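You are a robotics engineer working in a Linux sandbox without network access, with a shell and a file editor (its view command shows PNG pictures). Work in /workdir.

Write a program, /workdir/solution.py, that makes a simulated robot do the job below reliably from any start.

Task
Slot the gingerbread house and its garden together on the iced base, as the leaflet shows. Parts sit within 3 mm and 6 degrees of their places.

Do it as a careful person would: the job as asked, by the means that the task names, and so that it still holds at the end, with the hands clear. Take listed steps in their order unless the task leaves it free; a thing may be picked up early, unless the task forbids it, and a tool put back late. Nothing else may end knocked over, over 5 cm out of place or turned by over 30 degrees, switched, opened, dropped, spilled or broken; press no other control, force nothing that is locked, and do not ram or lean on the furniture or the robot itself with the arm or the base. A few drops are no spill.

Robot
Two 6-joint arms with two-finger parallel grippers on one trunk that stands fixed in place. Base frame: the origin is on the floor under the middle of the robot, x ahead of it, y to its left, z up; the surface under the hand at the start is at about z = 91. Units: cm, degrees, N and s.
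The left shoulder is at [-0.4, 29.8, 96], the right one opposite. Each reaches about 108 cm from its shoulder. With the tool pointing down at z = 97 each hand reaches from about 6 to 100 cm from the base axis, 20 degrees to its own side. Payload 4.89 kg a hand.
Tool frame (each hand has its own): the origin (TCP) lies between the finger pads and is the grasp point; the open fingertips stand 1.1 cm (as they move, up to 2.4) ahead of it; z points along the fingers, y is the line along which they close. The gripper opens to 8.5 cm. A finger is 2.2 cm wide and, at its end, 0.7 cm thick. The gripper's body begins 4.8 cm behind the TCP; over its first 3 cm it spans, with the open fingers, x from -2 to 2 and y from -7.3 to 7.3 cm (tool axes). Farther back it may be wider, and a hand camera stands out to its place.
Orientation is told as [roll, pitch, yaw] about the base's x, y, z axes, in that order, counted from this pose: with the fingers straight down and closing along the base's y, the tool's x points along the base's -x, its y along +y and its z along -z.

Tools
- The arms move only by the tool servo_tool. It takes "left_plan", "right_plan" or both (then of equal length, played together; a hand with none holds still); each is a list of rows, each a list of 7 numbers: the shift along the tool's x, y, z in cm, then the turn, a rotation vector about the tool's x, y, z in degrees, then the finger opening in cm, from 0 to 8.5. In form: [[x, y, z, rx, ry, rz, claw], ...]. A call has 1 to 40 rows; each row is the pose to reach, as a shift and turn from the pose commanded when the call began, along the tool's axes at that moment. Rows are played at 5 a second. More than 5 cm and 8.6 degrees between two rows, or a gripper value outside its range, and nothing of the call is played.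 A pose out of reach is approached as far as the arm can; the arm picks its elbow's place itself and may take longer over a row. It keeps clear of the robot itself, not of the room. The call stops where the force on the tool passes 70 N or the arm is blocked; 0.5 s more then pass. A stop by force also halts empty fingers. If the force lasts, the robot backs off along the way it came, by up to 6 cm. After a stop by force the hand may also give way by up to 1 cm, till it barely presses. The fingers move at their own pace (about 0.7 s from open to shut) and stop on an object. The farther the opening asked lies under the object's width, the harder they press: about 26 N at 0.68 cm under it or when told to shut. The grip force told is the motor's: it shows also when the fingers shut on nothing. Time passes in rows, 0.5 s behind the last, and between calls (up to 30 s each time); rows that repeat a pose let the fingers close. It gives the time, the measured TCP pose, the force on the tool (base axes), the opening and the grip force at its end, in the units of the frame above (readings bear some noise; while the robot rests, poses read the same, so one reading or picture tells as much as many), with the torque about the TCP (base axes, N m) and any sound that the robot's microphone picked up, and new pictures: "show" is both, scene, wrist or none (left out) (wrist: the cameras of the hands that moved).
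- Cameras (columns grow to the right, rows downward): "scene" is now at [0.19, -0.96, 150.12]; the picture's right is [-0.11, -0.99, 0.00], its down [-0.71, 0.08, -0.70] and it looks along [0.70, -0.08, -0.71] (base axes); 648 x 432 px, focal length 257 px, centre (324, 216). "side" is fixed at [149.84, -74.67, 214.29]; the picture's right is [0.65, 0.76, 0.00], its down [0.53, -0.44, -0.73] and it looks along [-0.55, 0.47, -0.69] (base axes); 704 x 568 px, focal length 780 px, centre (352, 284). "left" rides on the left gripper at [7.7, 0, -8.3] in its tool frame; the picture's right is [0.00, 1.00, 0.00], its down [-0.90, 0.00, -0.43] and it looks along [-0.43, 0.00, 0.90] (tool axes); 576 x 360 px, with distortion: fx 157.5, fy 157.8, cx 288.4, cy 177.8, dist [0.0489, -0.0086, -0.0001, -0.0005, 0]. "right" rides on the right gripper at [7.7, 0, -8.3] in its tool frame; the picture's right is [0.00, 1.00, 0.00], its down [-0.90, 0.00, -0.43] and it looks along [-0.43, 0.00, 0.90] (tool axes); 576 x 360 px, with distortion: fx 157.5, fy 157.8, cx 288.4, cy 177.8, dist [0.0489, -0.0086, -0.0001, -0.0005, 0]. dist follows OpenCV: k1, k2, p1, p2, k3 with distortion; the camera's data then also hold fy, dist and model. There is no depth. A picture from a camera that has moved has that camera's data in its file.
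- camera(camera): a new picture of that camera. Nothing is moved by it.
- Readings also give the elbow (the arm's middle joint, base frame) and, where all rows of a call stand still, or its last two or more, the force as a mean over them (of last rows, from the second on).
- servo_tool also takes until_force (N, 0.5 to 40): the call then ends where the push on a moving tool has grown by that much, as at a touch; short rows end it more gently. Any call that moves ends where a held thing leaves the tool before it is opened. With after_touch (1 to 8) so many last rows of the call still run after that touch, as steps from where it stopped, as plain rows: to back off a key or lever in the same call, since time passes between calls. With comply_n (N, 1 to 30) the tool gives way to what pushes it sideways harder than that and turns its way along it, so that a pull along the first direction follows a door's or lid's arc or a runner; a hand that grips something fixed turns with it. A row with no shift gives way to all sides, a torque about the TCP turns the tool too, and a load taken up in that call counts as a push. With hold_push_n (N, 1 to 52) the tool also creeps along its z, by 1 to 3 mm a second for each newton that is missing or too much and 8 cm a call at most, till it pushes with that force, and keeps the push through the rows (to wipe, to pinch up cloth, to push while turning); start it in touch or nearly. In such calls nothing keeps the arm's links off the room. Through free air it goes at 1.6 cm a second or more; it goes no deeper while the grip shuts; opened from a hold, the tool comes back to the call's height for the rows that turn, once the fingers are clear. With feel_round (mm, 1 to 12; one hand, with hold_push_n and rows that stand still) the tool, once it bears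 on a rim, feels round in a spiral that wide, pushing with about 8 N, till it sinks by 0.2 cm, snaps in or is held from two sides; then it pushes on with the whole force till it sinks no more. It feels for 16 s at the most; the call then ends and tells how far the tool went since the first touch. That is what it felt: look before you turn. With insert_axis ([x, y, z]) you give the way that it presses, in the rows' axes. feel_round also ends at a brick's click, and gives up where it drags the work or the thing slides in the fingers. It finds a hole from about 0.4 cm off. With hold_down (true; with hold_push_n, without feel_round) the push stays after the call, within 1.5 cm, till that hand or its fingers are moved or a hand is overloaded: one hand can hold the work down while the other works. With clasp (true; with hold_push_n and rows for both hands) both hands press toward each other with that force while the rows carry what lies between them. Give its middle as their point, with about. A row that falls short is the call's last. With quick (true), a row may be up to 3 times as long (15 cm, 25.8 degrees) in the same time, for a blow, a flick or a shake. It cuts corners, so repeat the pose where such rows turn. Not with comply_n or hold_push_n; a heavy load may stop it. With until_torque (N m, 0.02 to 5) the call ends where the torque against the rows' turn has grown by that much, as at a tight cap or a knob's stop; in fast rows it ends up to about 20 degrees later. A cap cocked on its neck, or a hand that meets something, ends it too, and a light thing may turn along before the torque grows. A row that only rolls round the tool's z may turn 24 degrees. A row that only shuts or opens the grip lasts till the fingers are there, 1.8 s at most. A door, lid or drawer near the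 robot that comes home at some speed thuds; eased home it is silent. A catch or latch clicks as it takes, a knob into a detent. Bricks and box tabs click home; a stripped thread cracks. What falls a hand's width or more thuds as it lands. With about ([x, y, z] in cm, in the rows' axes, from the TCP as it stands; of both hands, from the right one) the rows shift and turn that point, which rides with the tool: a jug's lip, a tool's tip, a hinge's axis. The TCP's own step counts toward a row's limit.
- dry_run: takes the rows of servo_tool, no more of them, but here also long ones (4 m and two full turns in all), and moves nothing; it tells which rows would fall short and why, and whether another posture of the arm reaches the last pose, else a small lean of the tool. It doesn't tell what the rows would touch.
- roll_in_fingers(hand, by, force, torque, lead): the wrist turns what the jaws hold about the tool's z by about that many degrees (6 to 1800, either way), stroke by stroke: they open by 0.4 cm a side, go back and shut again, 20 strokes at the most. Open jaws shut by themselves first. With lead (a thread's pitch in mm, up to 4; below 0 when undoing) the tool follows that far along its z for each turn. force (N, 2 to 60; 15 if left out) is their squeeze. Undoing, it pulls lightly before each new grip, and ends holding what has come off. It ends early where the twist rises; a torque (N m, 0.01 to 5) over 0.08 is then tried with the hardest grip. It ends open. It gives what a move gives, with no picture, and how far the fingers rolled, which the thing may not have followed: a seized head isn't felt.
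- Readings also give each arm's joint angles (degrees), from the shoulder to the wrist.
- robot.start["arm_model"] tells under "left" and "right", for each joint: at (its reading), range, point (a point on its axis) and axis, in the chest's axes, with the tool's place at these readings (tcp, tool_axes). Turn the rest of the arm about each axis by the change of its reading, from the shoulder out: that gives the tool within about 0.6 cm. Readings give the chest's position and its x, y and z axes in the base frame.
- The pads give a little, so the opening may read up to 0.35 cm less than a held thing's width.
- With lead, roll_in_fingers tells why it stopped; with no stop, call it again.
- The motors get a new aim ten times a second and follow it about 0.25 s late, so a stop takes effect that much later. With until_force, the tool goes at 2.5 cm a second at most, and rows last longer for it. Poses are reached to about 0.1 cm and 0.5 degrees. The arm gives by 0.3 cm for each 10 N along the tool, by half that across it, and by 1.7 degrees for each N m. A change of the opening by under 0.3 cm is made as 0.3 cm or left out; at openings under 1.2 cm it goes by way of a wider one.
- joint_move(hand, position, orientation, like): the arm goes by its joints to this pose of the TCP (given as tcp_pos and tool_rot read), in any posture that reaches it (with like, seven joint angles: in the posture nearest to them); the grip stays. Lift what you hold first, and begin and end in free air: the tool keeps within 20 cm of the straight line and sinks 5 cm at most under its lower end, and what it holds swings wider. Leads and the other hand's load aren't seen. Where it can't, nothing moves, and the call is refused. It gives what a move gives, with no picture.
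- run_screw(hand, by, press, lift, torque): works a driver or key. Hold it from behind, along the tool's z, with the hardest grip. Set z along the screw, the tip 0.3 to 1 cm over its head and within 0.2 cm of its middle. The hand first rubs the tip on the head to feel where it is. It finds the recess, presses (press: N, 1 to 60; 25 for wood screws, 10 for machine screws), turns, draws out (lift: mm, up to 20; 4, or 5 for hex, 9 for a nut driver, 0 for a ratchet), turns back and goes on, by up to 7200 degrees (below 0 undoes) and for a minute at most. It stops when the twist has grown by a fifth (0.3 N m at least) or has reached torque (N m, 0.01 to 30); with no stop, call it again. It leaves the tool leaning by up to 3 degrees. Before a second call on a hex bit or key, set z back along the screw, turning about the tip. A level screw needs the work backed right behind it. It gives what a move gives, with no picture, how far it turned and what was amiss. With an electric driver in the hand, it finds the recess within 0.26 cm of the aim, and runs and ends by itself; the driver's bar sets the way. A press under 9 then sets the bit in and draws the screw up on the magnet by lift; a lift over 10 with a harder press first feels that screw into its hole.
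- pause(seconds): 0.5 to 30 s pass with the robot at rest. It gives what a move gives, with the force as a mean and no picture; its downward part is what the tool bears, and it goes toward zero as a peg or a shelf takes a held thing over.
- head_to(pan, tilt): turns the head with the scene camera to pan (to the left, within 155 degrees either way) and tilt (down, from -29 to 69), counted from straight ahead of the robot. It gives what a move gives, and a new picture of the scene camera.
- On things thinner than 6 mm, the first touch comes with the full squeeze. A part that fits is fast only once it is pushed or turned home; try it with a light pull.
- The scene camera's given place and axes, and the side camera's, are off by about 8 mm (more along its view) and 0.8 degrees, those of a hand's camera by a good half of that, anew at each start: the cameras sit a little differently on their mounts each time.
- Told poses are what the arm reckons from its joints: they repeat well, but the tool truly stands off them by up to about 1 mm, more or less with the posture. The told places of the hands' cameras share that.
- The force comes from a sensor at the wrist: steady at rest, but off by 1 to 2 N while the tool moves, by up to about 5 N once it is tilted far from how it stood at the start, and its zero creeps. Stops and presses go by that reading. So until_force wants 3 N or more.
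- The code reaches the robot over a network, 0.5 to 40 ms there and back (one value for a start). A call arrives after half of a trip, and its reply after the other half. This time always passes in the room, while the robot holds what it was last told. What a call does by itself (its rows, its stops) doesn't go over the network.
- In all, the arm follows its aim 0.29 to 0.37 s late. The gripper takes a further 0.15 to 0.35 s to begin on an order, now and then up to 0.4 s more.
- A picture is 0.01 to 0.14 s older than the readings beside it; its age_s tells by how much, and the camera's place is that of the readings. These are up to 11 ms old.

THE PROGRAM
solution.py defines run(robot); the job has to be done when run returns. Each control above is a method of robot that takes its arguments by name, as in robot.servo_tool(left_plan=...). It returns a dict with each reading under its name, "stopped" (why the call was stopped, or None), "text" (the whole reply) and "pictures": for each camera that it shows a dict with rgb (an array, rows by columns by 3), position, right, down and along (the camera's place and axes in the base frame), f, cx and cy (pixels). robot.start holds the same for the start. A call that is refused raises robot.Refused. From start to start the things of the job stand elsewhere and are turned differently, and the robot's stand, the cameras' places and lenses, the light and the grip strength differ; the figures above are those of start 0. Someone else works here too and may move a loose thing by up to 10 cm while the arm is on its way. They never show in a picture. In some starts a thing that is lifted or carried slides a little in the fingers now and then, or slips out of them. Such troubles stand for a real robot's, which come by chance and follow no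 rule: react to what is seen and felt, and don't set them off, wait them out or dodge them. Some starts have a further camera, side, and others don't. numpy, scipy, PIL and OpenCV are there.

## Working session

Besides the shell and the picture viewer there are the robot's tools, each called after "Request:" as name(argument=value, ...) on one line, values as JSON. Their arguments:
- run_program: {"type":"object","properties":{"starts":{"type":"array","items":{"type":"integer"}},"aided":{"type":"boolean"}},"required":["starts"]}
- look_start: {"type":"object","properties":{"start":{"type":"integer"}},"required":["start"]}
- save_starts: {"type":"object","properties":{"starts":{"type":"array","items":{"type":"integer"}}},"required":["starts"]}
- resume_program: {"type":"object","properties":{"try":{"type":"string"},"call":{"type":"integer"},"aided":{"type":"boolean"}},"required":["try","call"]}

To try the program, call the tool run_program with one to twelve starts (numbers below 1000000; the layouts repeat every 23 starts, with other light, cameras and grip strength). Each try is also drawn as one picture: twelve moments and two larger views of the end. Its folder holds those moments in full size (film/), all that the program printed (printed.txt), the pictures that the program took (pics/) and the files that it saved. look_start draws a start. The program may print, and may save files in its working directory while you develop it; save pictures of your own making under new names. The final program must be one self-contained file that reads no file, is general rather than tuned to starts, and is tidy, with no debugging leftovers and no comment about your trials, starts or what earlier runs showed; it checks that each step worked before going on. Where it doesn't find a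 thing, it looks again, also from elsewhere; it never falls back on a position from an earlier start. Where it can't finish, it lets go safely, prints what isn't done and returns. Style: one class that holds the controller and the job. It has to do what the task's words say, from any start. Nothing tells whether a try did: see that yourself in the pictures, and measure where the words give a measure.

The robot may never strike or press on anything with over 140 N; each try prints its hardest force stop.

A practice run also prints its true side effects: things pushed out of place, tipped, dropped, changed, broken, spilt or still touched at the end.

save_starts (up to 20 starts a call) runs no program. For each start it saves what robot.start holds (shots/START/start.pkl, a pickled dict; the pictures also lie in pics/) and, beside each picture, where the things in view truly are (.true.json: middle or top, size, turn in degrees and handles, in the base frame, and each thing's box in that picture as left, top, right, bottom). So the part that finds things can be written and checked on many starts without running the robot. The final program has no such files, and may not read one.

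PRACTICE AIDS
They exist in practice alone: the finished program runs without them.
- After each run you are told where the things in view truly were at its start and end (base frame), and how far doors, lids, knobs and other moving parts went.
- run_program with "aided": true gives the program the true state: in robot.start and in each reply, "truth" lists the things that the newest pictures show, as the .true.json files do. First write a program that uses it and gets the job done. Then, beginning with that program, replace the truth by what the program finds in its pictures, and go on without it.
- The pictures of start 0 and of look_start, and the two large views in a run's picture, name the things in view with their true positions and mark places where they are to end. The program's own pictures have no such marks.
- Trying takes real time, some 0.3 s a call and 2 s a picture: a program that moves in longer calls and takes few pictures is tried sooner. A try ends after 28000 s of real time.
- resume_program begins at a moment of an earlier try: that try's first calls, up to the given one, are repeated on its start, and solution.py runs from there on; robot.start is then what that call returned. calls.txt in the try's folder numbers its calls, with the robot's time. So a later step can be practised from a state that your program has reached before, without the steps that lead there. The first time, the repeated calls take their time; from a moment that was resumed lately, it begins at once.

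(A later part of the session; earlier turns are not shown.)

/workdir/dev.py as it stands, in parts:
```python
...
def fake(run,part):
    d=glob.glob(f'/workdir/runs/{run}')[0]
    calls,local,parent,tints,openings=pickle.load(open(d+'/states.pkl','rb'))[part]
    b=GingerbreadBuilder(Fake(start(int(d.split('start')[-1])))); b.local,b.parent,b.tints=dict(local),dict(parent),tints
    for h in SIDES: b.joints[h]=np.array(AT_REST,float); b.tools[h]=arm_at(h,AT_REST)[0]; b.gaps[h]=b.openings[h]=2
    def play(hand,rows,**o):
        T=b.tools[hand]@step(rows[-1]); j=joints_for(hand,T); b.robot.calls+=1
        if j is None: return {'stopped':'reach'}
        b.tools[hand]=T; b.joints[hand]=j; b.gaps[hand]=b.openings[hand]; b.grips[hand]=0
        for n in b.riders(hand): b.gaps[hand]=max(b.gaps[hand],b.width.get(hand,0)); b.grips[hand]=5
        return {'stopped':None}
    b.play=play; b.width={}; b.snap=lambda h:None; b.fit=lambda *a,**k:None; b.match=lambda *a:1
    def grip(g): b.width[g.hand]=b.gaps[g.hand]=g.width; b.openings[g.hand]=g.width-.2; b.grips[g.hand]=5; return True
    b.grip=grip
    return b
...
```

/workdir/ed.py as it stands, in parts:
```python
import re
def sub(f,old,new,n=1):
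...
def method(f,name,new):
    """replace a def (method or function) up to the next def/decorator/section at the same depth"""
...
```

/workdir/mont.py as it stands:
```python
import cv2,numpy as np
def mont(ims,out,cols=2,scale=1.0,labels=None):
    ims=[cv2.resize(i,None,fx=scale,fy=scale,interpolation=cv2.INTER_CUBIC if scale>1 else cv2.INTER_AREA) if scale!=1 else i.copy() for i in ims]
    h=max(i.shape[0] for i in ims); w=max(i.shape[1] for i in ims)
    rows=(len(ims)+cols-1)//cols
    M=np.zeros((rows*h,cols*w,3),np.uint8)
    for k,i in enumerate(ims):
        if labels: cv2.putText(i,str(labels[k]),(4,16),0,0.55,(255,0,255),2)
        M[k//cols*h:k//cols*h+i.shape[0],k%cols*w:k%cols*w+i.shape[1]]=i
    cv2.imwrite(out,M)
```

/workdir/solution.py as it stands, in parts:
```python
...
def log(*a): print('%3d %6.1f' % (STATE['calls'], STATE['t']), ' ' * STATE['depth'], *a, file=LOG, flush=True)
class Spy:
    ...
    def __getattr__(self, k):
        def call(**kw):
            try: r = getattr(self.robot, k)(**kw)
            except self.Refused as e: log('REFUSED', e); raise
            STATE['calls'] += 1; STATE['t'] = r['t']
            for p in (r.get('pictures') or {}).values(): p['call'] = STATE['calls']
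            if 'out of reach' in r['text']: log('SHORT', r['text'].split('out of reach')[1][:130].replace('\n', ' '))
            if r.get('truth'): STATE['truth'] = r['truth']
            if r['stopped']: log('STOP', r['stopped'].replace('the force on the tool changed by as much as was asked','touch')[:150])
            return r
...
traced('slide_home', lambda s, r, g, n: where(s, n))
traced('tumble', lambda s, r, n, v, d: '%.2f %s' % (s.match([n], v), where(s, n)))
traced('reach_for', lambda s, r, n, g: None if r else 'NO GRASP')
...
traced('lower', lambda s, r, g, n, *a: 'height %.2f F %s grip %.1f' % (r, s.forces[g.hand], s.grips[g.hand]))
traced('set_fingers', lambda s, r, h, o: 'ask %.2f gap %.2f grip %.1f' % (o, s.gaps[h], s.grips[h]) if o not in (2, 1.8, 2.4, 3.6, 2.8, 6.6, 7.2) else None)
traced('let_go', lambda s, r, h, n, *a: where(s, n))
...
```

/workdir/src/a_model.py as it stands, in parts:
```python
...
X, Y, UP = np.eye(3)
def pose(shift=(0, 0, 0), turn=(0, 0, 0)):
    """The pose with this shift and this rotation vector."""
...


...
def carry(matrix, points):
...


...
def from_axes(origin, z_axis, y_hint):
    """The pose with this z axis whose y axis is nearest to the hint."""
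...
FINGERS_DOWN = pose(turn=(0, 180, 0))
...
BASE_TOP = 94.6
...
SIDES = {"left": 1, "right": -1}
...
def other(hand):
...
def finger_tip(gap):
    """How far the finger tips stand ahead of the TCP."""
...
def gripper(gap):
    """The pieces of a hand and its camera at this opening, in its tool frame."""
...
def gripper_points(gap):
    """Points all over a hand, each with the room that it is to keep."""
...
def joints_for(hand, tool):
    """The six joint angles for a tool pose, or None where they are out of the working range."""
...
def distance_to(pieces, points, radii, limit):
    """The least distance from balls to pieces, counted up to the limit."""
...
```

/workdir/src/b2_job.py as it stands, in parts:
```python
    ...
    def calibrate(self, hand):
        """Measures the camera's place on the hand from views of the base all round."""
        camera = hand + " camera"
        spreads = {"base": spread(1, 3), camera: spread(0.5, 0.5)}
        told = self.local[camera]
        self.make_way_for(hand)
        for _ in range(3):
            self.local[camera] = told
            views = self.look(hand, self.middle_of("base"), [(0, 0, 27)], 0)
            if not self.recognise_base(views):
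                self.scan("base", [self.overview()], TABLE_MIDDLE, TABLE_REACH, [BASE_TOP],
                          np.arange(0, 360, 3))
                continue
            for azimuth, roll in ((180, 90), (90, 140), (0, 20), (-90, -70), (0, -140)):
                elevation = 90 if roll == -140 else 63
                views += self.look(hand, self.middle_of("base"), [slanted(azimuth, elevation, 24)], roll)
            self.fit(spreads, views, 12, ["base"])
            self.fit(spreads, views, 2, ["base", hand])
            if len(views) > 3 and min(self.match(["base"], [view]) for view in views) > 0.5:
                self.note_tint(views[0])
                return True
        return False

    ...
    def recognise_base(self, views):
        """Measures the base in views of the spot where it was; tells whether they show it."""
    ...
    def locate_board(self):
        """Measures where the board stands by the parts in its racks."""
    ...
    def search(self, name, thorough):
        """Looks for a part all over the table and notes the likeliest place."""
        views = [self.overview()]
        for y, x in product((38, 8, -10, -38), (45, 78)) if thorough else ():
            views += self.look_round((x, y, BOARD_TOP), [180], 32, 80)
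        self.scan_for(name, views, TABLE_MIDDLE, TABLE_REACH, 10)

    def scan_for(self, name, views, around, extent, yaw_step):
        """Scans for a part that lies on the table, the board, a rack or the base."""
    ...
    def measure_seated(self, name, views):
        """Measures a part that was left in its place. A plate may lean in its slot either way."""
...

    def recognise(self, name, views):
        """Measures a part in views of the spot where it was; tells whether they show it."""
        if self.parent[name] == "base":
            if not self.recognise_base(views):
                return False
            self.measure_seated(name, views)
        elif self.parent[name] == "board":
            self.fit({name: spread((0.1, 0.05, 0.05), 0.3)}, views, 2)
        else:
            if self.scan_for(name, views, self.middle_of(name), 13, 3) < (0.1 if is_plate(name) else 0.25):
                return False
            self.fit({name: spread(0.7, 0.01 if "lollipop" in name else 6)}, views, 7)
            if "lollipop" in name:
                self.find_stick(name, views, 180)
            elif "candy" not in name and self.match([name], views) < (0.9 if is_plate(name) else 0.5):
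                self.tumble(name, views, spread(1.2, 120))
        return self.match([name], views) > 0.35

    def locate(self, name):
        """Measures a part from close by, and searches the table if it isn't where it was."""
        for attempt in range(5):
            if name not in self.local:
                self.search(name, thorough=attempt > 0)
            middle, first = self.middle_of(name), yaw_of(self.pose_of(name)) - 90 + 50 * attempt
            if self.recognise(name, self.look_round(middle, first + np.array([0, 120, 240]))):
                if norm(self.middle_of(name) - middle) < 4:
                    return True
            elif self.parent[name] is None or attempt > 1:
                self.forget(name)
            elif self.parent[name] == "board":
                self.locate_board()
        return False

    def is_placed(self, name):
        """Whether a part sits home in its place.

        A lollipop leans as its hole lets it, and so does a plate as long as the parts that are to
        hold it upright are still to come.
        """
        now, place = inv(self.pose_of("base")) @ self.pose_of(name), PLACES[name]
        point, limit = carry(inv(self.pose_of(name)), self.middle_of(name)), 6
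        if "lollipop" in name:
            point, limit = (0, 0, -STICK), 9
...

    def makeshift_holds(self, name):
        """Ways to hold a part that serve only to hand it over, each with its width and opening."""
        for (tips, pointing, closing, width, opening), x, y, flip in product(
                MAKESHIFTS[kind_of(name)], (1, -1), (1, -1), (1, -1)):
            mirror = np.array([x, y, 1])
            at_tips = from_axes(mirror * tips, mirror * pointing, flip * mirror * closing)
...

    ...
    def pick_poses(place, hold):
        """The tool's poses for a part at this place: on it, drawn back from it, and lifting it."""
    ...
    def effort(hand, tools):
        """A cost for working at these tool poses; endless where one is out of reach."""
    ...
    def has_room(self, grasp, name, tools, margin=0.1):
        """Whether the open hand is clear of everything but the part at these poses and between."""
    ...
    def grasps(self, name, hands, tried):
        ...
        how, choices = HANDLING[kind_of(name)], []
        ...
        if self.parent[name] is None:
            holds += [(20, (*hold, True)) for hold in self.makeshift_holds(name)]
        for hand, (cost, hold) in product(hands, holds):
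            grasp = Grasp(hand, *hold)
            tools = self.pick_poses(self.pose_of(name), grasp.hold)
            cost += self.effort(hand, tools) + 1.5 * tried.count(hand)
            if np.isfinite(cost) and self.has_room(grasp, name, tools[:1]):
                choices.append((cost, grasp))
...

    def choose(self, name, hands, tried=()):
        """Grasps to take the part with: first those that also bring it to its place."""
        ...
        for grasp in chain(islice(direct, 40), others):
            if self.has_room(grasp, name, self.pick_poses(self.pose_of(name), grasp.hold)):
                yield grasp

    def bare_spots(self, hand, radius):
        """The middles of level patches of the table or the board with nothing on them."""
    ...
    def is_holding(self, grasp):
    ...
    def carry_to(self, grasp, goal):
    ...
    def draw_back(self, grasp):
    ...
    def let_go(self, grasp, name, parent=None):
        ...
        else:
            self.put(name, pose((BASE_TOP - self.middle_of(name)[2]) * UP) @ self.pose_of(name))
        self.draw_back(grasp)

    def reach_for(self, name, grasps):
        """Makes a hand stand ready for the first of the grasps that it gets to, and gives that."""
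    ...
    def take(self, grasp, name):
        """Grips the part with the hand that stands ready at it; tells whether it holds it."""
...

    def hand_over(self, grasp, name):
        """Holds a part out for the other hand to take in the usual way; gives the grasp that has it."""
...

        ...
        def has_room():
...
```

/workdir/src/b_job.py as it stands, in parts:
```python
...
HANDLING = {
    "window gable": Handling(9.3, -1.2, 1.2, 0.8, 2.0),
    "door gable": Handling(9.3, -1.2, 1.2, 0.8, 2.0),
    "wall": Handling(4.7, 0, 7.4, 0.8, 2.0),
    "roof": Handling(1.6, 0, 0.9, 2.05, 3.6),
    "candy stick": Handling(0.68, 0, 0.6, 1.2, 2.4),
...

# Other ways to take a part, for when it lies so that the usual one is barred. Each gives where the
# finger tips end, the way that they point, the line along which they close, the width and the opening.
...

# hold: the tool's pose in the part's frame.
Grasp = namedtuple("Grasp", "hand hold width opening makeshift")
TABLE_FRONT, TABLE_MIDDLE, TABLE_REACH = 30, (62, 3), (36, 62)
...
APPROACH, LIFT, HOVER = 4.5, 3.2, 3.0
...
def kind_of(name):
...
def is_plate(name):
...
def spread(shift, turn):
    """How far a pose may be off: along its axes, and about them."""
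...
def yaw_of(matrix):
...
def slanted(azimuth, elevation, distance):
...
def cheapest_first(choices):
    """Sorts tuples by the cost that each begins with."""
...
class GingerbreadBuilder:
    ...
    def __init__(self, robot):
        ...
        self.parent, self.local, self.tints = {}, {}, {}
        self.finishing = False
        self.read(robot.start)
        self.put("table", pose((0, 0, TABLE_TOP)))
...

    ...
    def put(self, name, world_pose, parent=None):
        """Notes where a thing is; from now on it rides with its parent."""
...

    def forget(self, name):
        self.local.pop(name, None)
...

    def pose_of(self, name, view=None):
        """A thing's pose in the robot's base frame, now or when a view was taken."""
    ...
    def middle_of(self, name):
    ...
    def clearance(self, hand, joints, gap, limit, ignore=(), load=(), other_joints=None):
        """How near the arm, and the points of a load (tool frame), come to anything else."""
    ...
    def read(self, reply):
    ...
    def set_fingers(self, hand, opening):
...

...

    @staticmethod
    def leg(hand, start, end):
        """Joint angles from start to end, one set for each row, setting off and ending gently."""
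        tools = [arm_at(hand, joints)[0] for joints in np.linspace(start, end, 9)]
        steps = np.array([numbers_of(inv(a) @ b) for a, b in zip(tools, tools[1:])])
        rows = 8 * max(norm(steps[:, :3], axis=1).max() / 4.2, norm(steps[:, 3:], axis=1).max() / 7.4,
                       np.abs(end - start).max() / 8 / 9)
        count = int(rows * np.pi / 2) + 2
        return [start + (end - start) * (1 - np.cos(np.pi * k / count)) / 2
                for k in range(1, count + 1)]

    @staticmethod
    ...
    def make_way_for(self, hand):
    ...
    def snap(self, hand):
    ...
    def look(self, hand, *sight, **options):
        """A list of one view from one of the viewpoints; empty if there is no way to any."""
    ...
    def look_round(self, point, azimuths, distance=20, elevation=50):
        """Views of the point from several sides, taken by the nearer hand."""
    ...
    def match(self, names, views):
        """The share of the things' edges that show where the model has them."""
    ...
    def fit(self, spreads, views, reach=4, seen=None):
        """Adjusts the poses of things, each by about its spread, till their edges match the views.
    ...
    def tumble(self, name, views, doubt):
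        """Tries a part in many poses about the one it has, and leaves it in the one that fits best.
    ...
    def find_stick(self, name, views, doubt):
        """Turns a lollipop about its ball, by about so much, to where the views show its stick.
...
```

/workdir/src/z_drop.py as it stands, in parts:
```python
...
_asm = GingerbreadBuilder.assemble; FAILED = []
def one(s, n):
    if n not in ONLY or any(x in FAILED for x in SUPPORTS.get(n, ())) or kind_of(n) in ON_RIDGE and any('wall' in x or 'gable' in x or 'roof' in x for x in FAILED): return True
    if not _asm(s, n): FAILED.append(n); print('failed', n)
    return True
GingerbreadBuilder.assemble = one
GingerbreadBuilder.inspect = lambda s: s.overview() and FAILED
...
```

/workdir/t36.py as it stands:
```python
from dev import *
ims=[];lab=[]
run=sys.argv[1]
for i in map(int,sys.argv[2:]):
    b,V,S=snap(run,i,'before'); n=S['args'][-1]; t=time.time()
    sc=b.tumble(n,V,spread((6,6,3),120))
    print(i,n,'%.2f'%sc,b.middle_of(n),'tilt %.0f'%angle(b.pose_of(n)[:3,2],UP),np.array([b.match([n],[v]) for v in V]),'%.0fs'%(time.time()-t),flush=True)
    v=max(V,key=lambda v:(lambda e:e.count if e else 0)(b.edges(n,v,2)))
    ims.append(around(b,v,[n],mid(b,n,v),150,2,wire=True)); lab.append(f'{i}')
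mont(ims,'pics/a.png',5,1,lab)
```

View /workdir/pics/a.png

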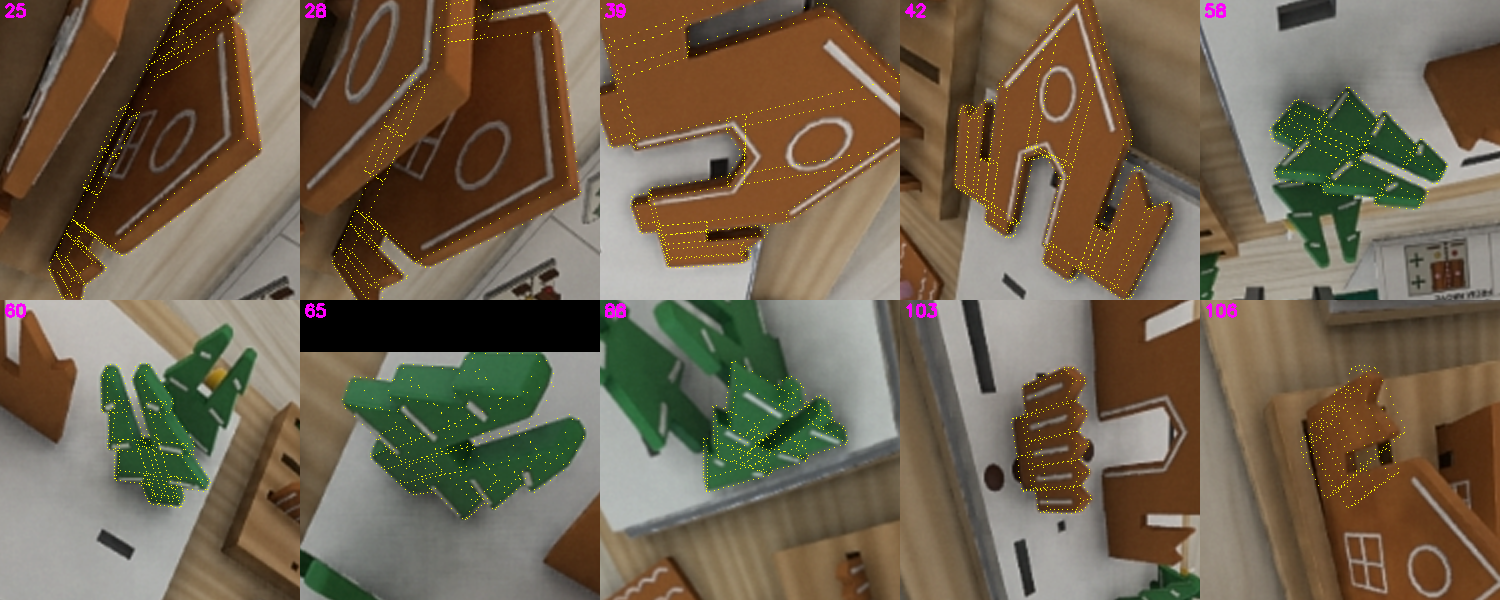

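```bash
cd /workdir; python3 t36.py 031_start16 33 44 53 62 66 68 70 83 103 106; cat > e9.py <<'E'
from ed import *
import re
p='/workdir/src/b_job.py'; s=open(p).read()
a=s.index('# Other ways to take a part'); z=s.index('# hold: the tool')
s=s[:a]+'''# Other ways to take a part, the best first, for when it lies so that the usual one is barred. Each gives
# where the finger tips end, the way that they point, the line along which they close, the width between
# them and their opening.
BY_SLOT = [((6.75, 0.15, 4.25), Y, X, 2.55, 2.8)]
BY_TIER = [((0, 0.2, 3.9), Y, X, 5.2, 6.4), ((0, 0.2, 1.3), Y, X, 6.4, 7.4), ((0, 0.2, 6.3), Y, X, 3.7, 4.8)]
BY_STICK = [(0.3 * way - 2.7 * UP, way, np.cross(way, UP), 0.65, 2)
            for way in (pose(turn=(0, 0, turn))[:3, 0] for turn in range(0, 91, 15))]
MAKESHIFTS = {
    "window gable": BY_SLOT, "door gable": [((4.75, 0.2, 2.6), Y, X, 6.5, 7.6), *BY_SLOT],
    "wall": [*[((x, 0.2, 3), Y, UP, 6, 7) for x in (3.4, 5.7, 1.7, 0)], ((5.68, 0.15, 1.3), Y, X, 1.45, 1.7)],
    "fence": [((0, 0.2, 1.4), Y, X, 6, 7), ((0.6, 0.2, 1.05), Y, UP, 4.5, 5.5)],
    "roof": [((-3.3, 0, 0), X, UP, 0.8, 2), ((0, -4.9, 0), Y, UP, 0.8, 2)], "candy stick": [],
    "lower tree half": BY_TIER, "pointed tree half": BY_TIER,
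    "red lollipop": BY_STICK, "yellow lollipop": BY_STICK}

'''+s[z:]
open(p,'w').write(s)
method('b2_job','makeshift_holds','''
    @staticmethod
    def makeshift_holds(name):
        """Ways to hold a part that serve only to take it anew: a cost, the hold, its width and opening."""
        for (rank, (tips, pointing, closing, width, opening)), x, y, flip, lean in product(
                enumerate(MAKESHIFTS[kind_of(name)]), (1, -1), (1, -1), (1, -1), (0, 15, -15)):
            mirror = np.array([x, y, 1])
            at_tips = from_axes(mirror * tips, mirror * pointing, flip * mirror * closing)
            hold = at_tips @ pose((0, 0, -0.015 * abs(lean)), (0, lean, 0)) @ pose((0, 0, -finger_tip(width)))
            yield 20 + rank + abs(lean) / 10, (hold, width, opening, True)
''')
sub('b2_job','''    @staticmethod
    @staticmethod''','''    @staticmethod''') if '''    @staticmethod
    @staticmethod''' in open('/workdir/src/b2_job.py').read() else None
sub('b2_job','holds += [(20, (*hold, True)) for hold in self.makeshift_holds(name)]','holds += self.makeshift_holds(name)')
sub('b2_job','''            if self.has_room(grasp, name, self.pick_poses(self.pose_of(name), grasp.hold)):
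                yield grasp''','''            tools = self.pick_poses(self.pose_of(name), grasp.hold)
            if self.has_room(grasp, name, tools[:2] if self.parent[name] in SIDES else tools):
                yield grasp''')
method('b2_job','hand_over','''
    def hold_out(self, grasp, name):
        """Holds a part where the other hand can take it in the usual way; tells whether it does."""
        giver, taker = grasp.hand, other(grasp.hand)
        fingers = gripper_points(HANDLING[kind_of(name)].opening)
        holds = [self.local[name] @ hold for _, hold in cheapest_first(self.holds(name))]
        holds = [hold for hold in holds if
                 distance_to(gripper(grasp.opening), carry(hold, fingers[:, :3]), fingers[:, 3], 1) > 0.4]
        choices = []
        for spot, yaw, lean, hold in product(list(self.bare_spots(giver, 7))[::5], range(0, 360, 30),
                                             (-45, -25, 25, 45), holds[:2]):
            taking = pose(spot + 17 * UP, (0, 0, yaw)) @ pose(turn=(lean, 0, 0)) @ FINGERS_DOWN
            giving = taking @ inv(hold)
            cost = sum(self.effort(hand, [tool, tool @ pose((0, 0, -APPROACH))])
                       for hand, tool in ((giver, giving), (taker, taking)))
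            if np.isfinite(cost):
                choices.append((cost, giving, joints_for(taker, taking)))
        return any(self.clearance(giver, joints_for(giver, giving), grasp.opening, 0.1, other_joints=joints) > 0
                   and self.carry_to(grasp, giving) for _, giving, joints in cheapest_first(choices)[:300])

    def hand_over(self, grasp, name):
        """Has the other hand take a held part in the usual way; gives the grasp that then has it."""
        taker = other(grasp.hand)
        self.make_way_for(grasp.hand)
        self.set_fingers(taker, HANDLING[kind_of(name)].opening)
        for turn in (0, 40, 80) if self.hold_out(grasp, name) else ():
            views = [view for azimuth in (0, 120, 240) for view in self.look(
                taker, self.middle_of(name), [slanted(azimuth + turn, 45, 22)], clear_to=6)]
            if not self.is_holding(grasp):
                break
            self.tumble(name, views + [self.snap(grasp.hand)], spread(0.7, 25))
            taken = self.reach_for(name, self.choose(name, [taker]))
            if taken and self.take(taken, name):
                self.draw_back(grasp)
                return taken
        return grasp
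''')
method('b2_job','recognise','''
    def recognise(self, name, views):
        """Measures a part in views of the spot where it was; tells whether they show it."""
        if self.parent[name] == "base":
            if not self.recognise_base(views):
                return False
            self.measure_seated(name, views)
        elif self.parent[name] == "board":
            self.fit({name: spread((0.1, 0.05, 0.05), 0.3)}, views, 2)
        elif "lollipop" in name:
            if self.scan_for(name, views, self.middle_of(name), 13, 3) < 0.25:
                return False
            self.fit({name: spread(0.7, 0.01)}, views, 7)
            self.find_stick(name, views, 180)
        else:
            if not is_plate(name) and self.scan_for(name, views, self.middle_of(name), 13, 3) > 0.25:
                self.fit({name: spread(0.7, 6)}, views, 7)
            if is_plate(name) or self.match([name], views) < 0.5:
                return self.tumble(name, views, spread((6, 6, 3), 120)) > 0.3 and self.match([name], views) > 0.4
        return self.match([name], views) > 0.35
''')
method('b2_job','locate','''
    def locate(self, name):
        """Measures a part from close by, and searches the table if it isn't where it was.

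        While it isn't known how a part lies or stands, the hands keep well above it.
        """
        for attempt in range(7):
            if name not in self.local:
                self.search(name, thorough=attempt > 0)
            middle, first = self.middle_of(name), yaw_of(self.pose_of(name)) - 90 + 50 * attempt
            from_afar = name in self.unsure
            views = self.look_round(middle, first + np.array([0, 120, 240]), *(30, 62) * from_afar)
            if self.recognise(name, views):
                self.unsure.discard(name)
                if not from_afar and norm(self.middle_of(name) - middle) < 4:
                    return True
            elif self.parent[name] == "board" and attempt < 2:
                self.locate_board()
            elif from_afar and attempt % 2:
                self.forget(name)
            elif attempt > 0 or self.parent[name] is None:
                self.lose(name, middle)
        return False
''')
sub('b_job','''    def forget(self, name):''','''    def lose(self, name, near):
        """Notes that a part is loose somewhere near a point."""
        self.put(name, pose(np.r_[near[:2], BASE_TOP] - self.middle_of(name)) @ self.pose_of(name))
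        self.unsure.add(name)

    def forget(self, name):''')
sub('b_job','''        self.finishing = False
''','''        self.unsure, self.finishing = set(), False
''')
sub('b2_job','''            self.put(name, pose((BASE_TOP - self.middle_of(name)[2]) * UP) @ self.pose_of(name))
''','''            self.lose(name, self.middle_of(name))
''')
sub('b2_job','''        self.scan_for(name, views, TABLE_MIDDLE, TABLE_REACH, 10)
''','''        self.scan_for(name, views, TABLE_MIDDLE, TABLE_REACH, 10)
        self.unsure.add(name)
''')
E
python3 e9.py; python3 t32.py 030_start9 "door gable" "wall 1" "lower tree half 1" "pointed tree half 2" "fence 1" 2>&1 | tail -12
```

```text
33 window gable 0.87 [79.02 22.03 93.91] tilt 93 [0.53 0.57 0.56] 2s
44 door gable 0.63 [59.4  18.32 94.97] tilt 90 [0.02 0.69 0.74] 4s
53 wall 1 0.80 [56.97 28.61 93.79] tilt 87 [0.61 0.3  0.49] 2s
62 wall 2 0.81 [63.49 23.01 95.34] tilt 100 [0.7  0.67 0.56] 3s
66 wall 2 0.91 [36.2  -6.   91.21] tilt 90 [0.93 0.82 0.85] 2s
68 wall 2 0.92 [ 37.88 -39.86  91.2 ] tilt 90 [0.92 0.89 0.93] 2s
70 wall 2 0.94 [ 37.91 -39.85  91.22] tilt 90 [0.82 0.94 0.94] 2s
83 lower tree half 1 0.76 [65.79 16.   98.88] tilt 0 [0.82 0.86 0.78] 2s
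103 lower tree half 2 0.85 [69.98  0.02 93.36] tilt 79 [0.52 0.46 0.52] 2s
106 lower tree half 2 0.87 [69.96  0.06 93.33] tilt 80 [0.47 0.56 0.37] 2s
Traceback (most recent call last):
  File "/workdir/t32.py", line 12, in <module>
    g2=b.hand_over(g,n)
  File "core", line 1526, in hand_over
  File "core", line 1049, in tumble
  File "core", line 1001, in sights
AttributeError: 'NoneType' object has no attribute 'image'
```

```bash
cd /workdir; sed -i 's/b.fit=lambda \*a,\*\*k:None;/b.tumble=b.fit=lambda *a,**k:None;/' dev.py; sed -i 's/spots=list(b.bare_spots(.left.,9))/spots=[s for s in b.bare_spots("left",6) if -25<s[1]<35]/' t32.py; python3 t32.py 030_start9 "door gable" "wall 1" "lower tree half 1" "pointed tree half 2" "fence 1" 2>&1 | tail -12
python3 - <<'E'
from ed import *
sub('z_debug',"            if r.get('truth')","""            for h in SIDES:
                if norm(r[h + '_contact_force']) > 7.5: log('FORCE', h, r[h + '_contact_force'])
            if r.get('truth')""")
sub('z_debug',"lambda s, r, n, v, d: '%.2f %s' % (s.match([n], v)","lambda s, r, n, v, d: '%.2f %.2f %s' % (r, s.match([n], v)")
sub('z_debug',"2.8, 6.6, 7.2)","2.8, 6.4, 7, 7.6)")
sub('z_drop',"    if not _asm(s, n): FAILED.append(n); print('failed', n)\n","    if not _asm(s, n): FAILED.append(n); print('failed', n)\n    if n not in s.local: ONLY.clear()\n")
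E
./mk && cat src/z_drop.py >> solution.py
```

```text
door gable [ 72.   -15.    92.15] right True True -> right [ 52.3   47.1  132.69] [ 0. -0. -1.] [ 0.  0. -1.] 0 1 s 4
door gable [54.   18.   92.16] left True True -> right [ 66.1   -0.93 107.66] [ 0.35 -0.61 -0.71] [-0.35  0.61 -0.71] 0 3 s 13
wall 1 [66.   -9.   92.15] right True True -> right [ 52.3   47.1  132.69] [ 0. -0. -1.] [ 0.  0. -1.] 1 1 s 4
wall 1 [72.    6.   92.15] left True True -> right [ 60.24  -8.29 111.29] [ 0.35 -0.61 -0.71] [-0.35  0.61 -0.71] 1 2 s 12
lower tree half 1 [66.   -9.   92.15] right True True -> left [ 37.  24. 108.] [-0.61 -0.35 -0.71] [ 0.61  0.35 -0.71] 0 2 s 12
lower tree half 1 [ 72.   -12.    92.15] right True True -> left [ 37.05 -29.84 108.04] [ 0.52 -0.5  -0.7 ] [-0.61  0.35 -0.71] 0 2 s 13
pointed tree half 2 [54.   30.   92.16] left True True -> right [ 44.72  28.46 108.05] [-0.61 -0.35 -0.71] [ 0.61  0.35 -0.71] 0 2 s 13
pointed tree half 2 [ 72.   -12.    92.15] right True True -> left [ 37.  24. 108.] [-0.61 -0.35 -0.71] [ 0.61  0.35 -0.71] 0 3 s 13
fence 1 [72.    0.   92.15] right True True -> left [ 37.6  -28.96 108.  ] [ 0.61 -0.35 -0.71] [-0.61  0.35 -0.71] 1 2 s 14
fence 1 [69.   -6.   92.15] right True True -> left [ 37.6  -28.96 108.  ] [ 0.61 -0.35 -0.71] [-0.61  0.35 -0.71] 0 3 s 14
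```

```bash
cd /workdir; cat > t37.py <<'E'
from dev import *
for n in ('door gable','wall 1','fence 1','lower tree half 1'):
  b=fake('030_start9',n)
  for giver in SIDES:
    out=[]
    for cost,(hold,w,op,_) in b.makeshift_holds(n):
        if cost>20: continue
        b.put(n,b.tools[giver]@inv(hold),giver); g=Grasp(giver,hold,w,op,True); b.carry_to=lambda *a:True
        b.gaps[other(giver)]=2; out.append(int(b.hold_out(g,n)))
        fingers = gripper_points(2.0)
        H=[(round(c,1),b.local[n]@h) for c,h in cheapest_first(b.holds(n))]
        H=[c for c,h in H if distance_to(gripper(op),carry(h,fingers[:,:3]),fingers[:,3],1)>.4]
        out.append(H[:3])
    print(n,giver,out[:8])
E
python3 t37.py
```

```text
door gable left [1, [0.0, 0.0, 0.6], 1, [0.0, 0.0, 0.6], 1, [0.0, 0.0, 0.6], 1, [0.0, 0.0, 0.6]]
door gable right [1, [0.0, 0.0, 0.6], 1, [0.0, 0.0, 0.6], 1, [0.0, 0.0, 0.6], 1, [0.0, 0.0, 0.6]]
wall 1 left [1, [0.6, 0.6, 0.7], 1, [0.6, 0.6, 0.7], 1, [0.6, 0.6, 0.7], 1, [0.6, 0.6, 0.7]]
wall 1 right [1, [0.6, 0.6, 0.7], 1, [0.6, 0.6, 0.7], 1, [0.6, 0.6, 0.7], 1, [0.6, 0.6, 0.7]]
fence 1 left [1, [0.0, 0.0, 0.6], 1, [0.0, 0.0, 0.6], 1, [0.0, 0.0, 0.6], 1, [0.0, 0.0, 0.6]]
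fence 1 right [1, [0.0, 0.0, 0.6], 1, [0.0, 0.0, 0.6], 1, [0.0, 0.0, 0.6], 1, [0.0, 0.0, 0.6]]
lower tree half 1 left [1, [0.0, 0.0, 0.6], 1, [0.0, 0.0, 0.6], 1, [0.0, 0.0, 0.6], 1, [0.0, 0.0, 0.6]]
lower tree half 1 right [1, [0.0, 0.0, 0.6], 1, [0.0, 0.0, 0.6], 1, [0.0, 0.0, 0.6], 1, [0.0, 0.0, 0.6]]
```

Request:
run_program(starts=[21,16])

```text
start 21: the program ran to its end; ended at 2410 s after 679 calls; force stops 0; side effects: none; picture: runs/032_start21/film.png
truly, at the start (base frame, cm): iced base middle [49.9, -2.7, 93.4], turned -81.0 degrees; window gable middle [75.7, 33.4, 99.1], turned -82.0 degrees; door gable middle [71.2, 32.8, 99.1], turned -82.0 degrees; gingerbread wall middle [66.8, 32.2, 95.5], turned -82.0 degrees; gingerbread roof middle [42.6, 33.2, 93.2], turned -151.0 degrees; gingerbread wall middle [62.3, 31.6, 95.5], turned -82.0 degrees; gingerbread roof middle [49.5, -29.2, 93.0], turned -5.0 degrees; candy stick middle [66.2, -23.4, 93.6], turned 8.0 degrees; lower tree half middle [78.8, -16.6, 96.9], turned -82.0 degrees; lower tree half middle [80.2, -26.6, 96.9], turned -82.0 degrees; pointed tree half middle [83.0, -16.1, 97.4], turned -82.0 degrees; pointed tree half middle [84.3, -26.0, 97.4], turned -82.0 degrees; gingerbread fence middle [74.7, -17.2, 94.8], turned -82.0 degrees; gingerbread fence middle [76.0, -27.1, 94.8], turned -82.0 degrees; red lollipop middle [76.8, 10.3, 93.0], turned 29.0 degrees; yellow lollipop middle [74.9, -4.7, 93.0], turned 151.0 degrees
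truly, at the end (base frame, cm): iced base middle [49.9, -2.7, 93.4], turned -81.0 degrees; window gable middle [58.0, 3.2, 100.0], turned -81.0 degrees; door gable middle [49.0, 1.7, 100.1], turned -81.0 degrees; gingerbread wall middle [54.0, -2.5, 97.6], turned 9.0 degrees; gingerbread roof middle [42.5, 33.1, 93.2], turned -151.0 degrees; gingerbread wall middle [52.7, 7.8, 100.4], turned 5.0 degrees; gingerbread roof middle [49.5, -29.2, 93.0], turned -5.0 degrees; candy stick middle [66.2, -23.4, 93.6], turned 8.0 degrees; lower tree half middle [52.4, -9.0, 95.0], turned -109.0 degrees; lower tree half middle [47.0, -12.8, 97.8], turned 99.0 degrees; pointed tree half middle [83.0, -16.1, 97.4], turned -82.0 degrees; pointed tree half middle [46.9, -12.9, 99.5], turned -171.0 degrees; gingerbread fence middle [39.3, 5.8, 95.7], turned 99.0 degrees; gingerbread fence middle [41.1, -5.2, 95.7], turned 99.0 degrees; red lollipop middle [76.8, 10.3, 93.0], turned 29.0 degrees; yellow lollipop middle [74.9, -4.7, 93.0], turned 151.0 degrees
failed wall 1
failed lower tree half 1
Not done: wall 1, lower tree half 1
cpu 235

start 16: the program ran to its end; ended at 2581 s after 743 calls; force stops 0; side effects: none; picture: runs/032_start16/film.png
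truly, at the start (base frame, cm): iced base middle [53.0, 13.6, 93.4], turned 2.0 degrees; window gable middle [77.7, 36.4, 99.1], turned -92.0 degrees; door gable middle [73.2, 36.5, 99.1], turned -92.0 degrees; gingerbread wall middle [68.7, 36.7, 95.5], turned -92.0 degrees; gingerbread roof middle [42.8, 38.6, 93.0], turned -16.0 degrees; gingerbread wall middle [64.2, 36.8, 95.5], turned -92.0 degrees; gingerbread roof middle [48.1, -20.3, 93.5], turned -50.0 degrees; candy stick middle [59.0, -18.1, 93.6], turned -2.0 degrees; lower tree half middle [72.6, -13.5, 96.9], turned -92.0 degrees; lower tree half middle [72.2, -23.5, 96.9], turned -92.0 degrees; pointed tree half middle [76.8, -13.6, 97.4], turned -92.0 degrees; pointed tree half middle [76.4, -23.6, 97.4], turned -92.0 degrees; gingerbread fence middle [68.4, -13.4, 94.8], turned -92.0 degrees; gingerbread fence middle [68.0, -23.4, 94.8], turned -92.0 degrees; red lollipop middle [75.7, -6.1, 93.0], turned 137.0 degrees; yellow lollipop middle [45.2, -2.0, 92.4], turned -64.0 degrees
truly, at the end (base frame, cm): iced base middle [53.0, 13.6, 93.4], turned 2.0 degrees; window gable middle [48.2, 21.9, 100.0], turned -178.0 degrees; door gable middle [48.5, 12.9, 100.0], turned -178.0 degrees; gingerbread wall middle [53.3, 17.6, 97.6], turned -88.0 degrees; gingerbread roof middle [42.7, 38.6, 93.0], turned -16.0 degrees; gingerbread wall middle [47.5, 17.4, 97.6], turned -142.0 degrees; gingerbread roof middle [48.1, -20.3, 93.5], turned -50.0 degrees; candy stick middle [59.0, -18.1, 93.6], turned -2.0 degrees; lower tree half middle [62.4, 19.5, 97.8], turned 2.0 degrees; lower tree half middle [65.8, -0.5, 95.2], turned 108.0 degrees; pointed tree half middle [62.3, 19.4, 99.5], turned -88.0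 degrees; pointed tree half middle [76.4, -23.6, 97.4], turned -92.0 degrees; gingerbread fence middle [43.3, 4.1, 95.7], turned 2.0 degrees; gingerbread fence middle [54.5, 4.4, 95.7], turned 2.0 degrees; red lollipop middle [75.7, -6.1, 93.0], turned 137.0 degrees; yellow lollipop middle [45.2, -2.0, 92.4], turned -64.0 degrees
failed wall 1
failed lower tree half 2
Not done: wall 1, lower tree half 2
cpu 222
```

```bash
cd /workdir && ls && wc -l src/*.py && ls -d */ | head -80
```

```text
ba.npy
ba.py
cal010.pkl
dev.py
e1.py
e2.py
e3.py
e4.py
e5.py
e6.py
e7.py
e8.py
e9.py
ed.py
lg
lgs
lib0.py
log.txt
mk
mkr
mont.py
pics
runs
sb.py
shots
solution.py
src
src_024
src_026
src_029
start0
sv.py
sw.py
t1.py
t10.py
t11.py
t12.py
t13.py
t14.py
t15.py
t16.py
t17.py
t18.py
t19.py
t2.py
t20.py
t21.py
t22.py
t23.py
t24.py
t25.py
t26.py
t27.py
t28.py
t29.py
t3.py
t30.py
t31.py
t32.py
t33.py
t34.py
t35.py
t36.py
t37.py
t4.py
t5.py
t6.py
t7.py
t8.py
t9.py
util.py
   449 src/a_model.py
   702 src/b2_job.py
   669 src/b_job.py
     4 src/c_run.py
    92 src/z_debug.py
    21 src/z_drop.py
     4 src/z_only.py
  1941 total
pics/
runs/
shots/
src/
src_024/
src_026/
src_029/
start0/
```

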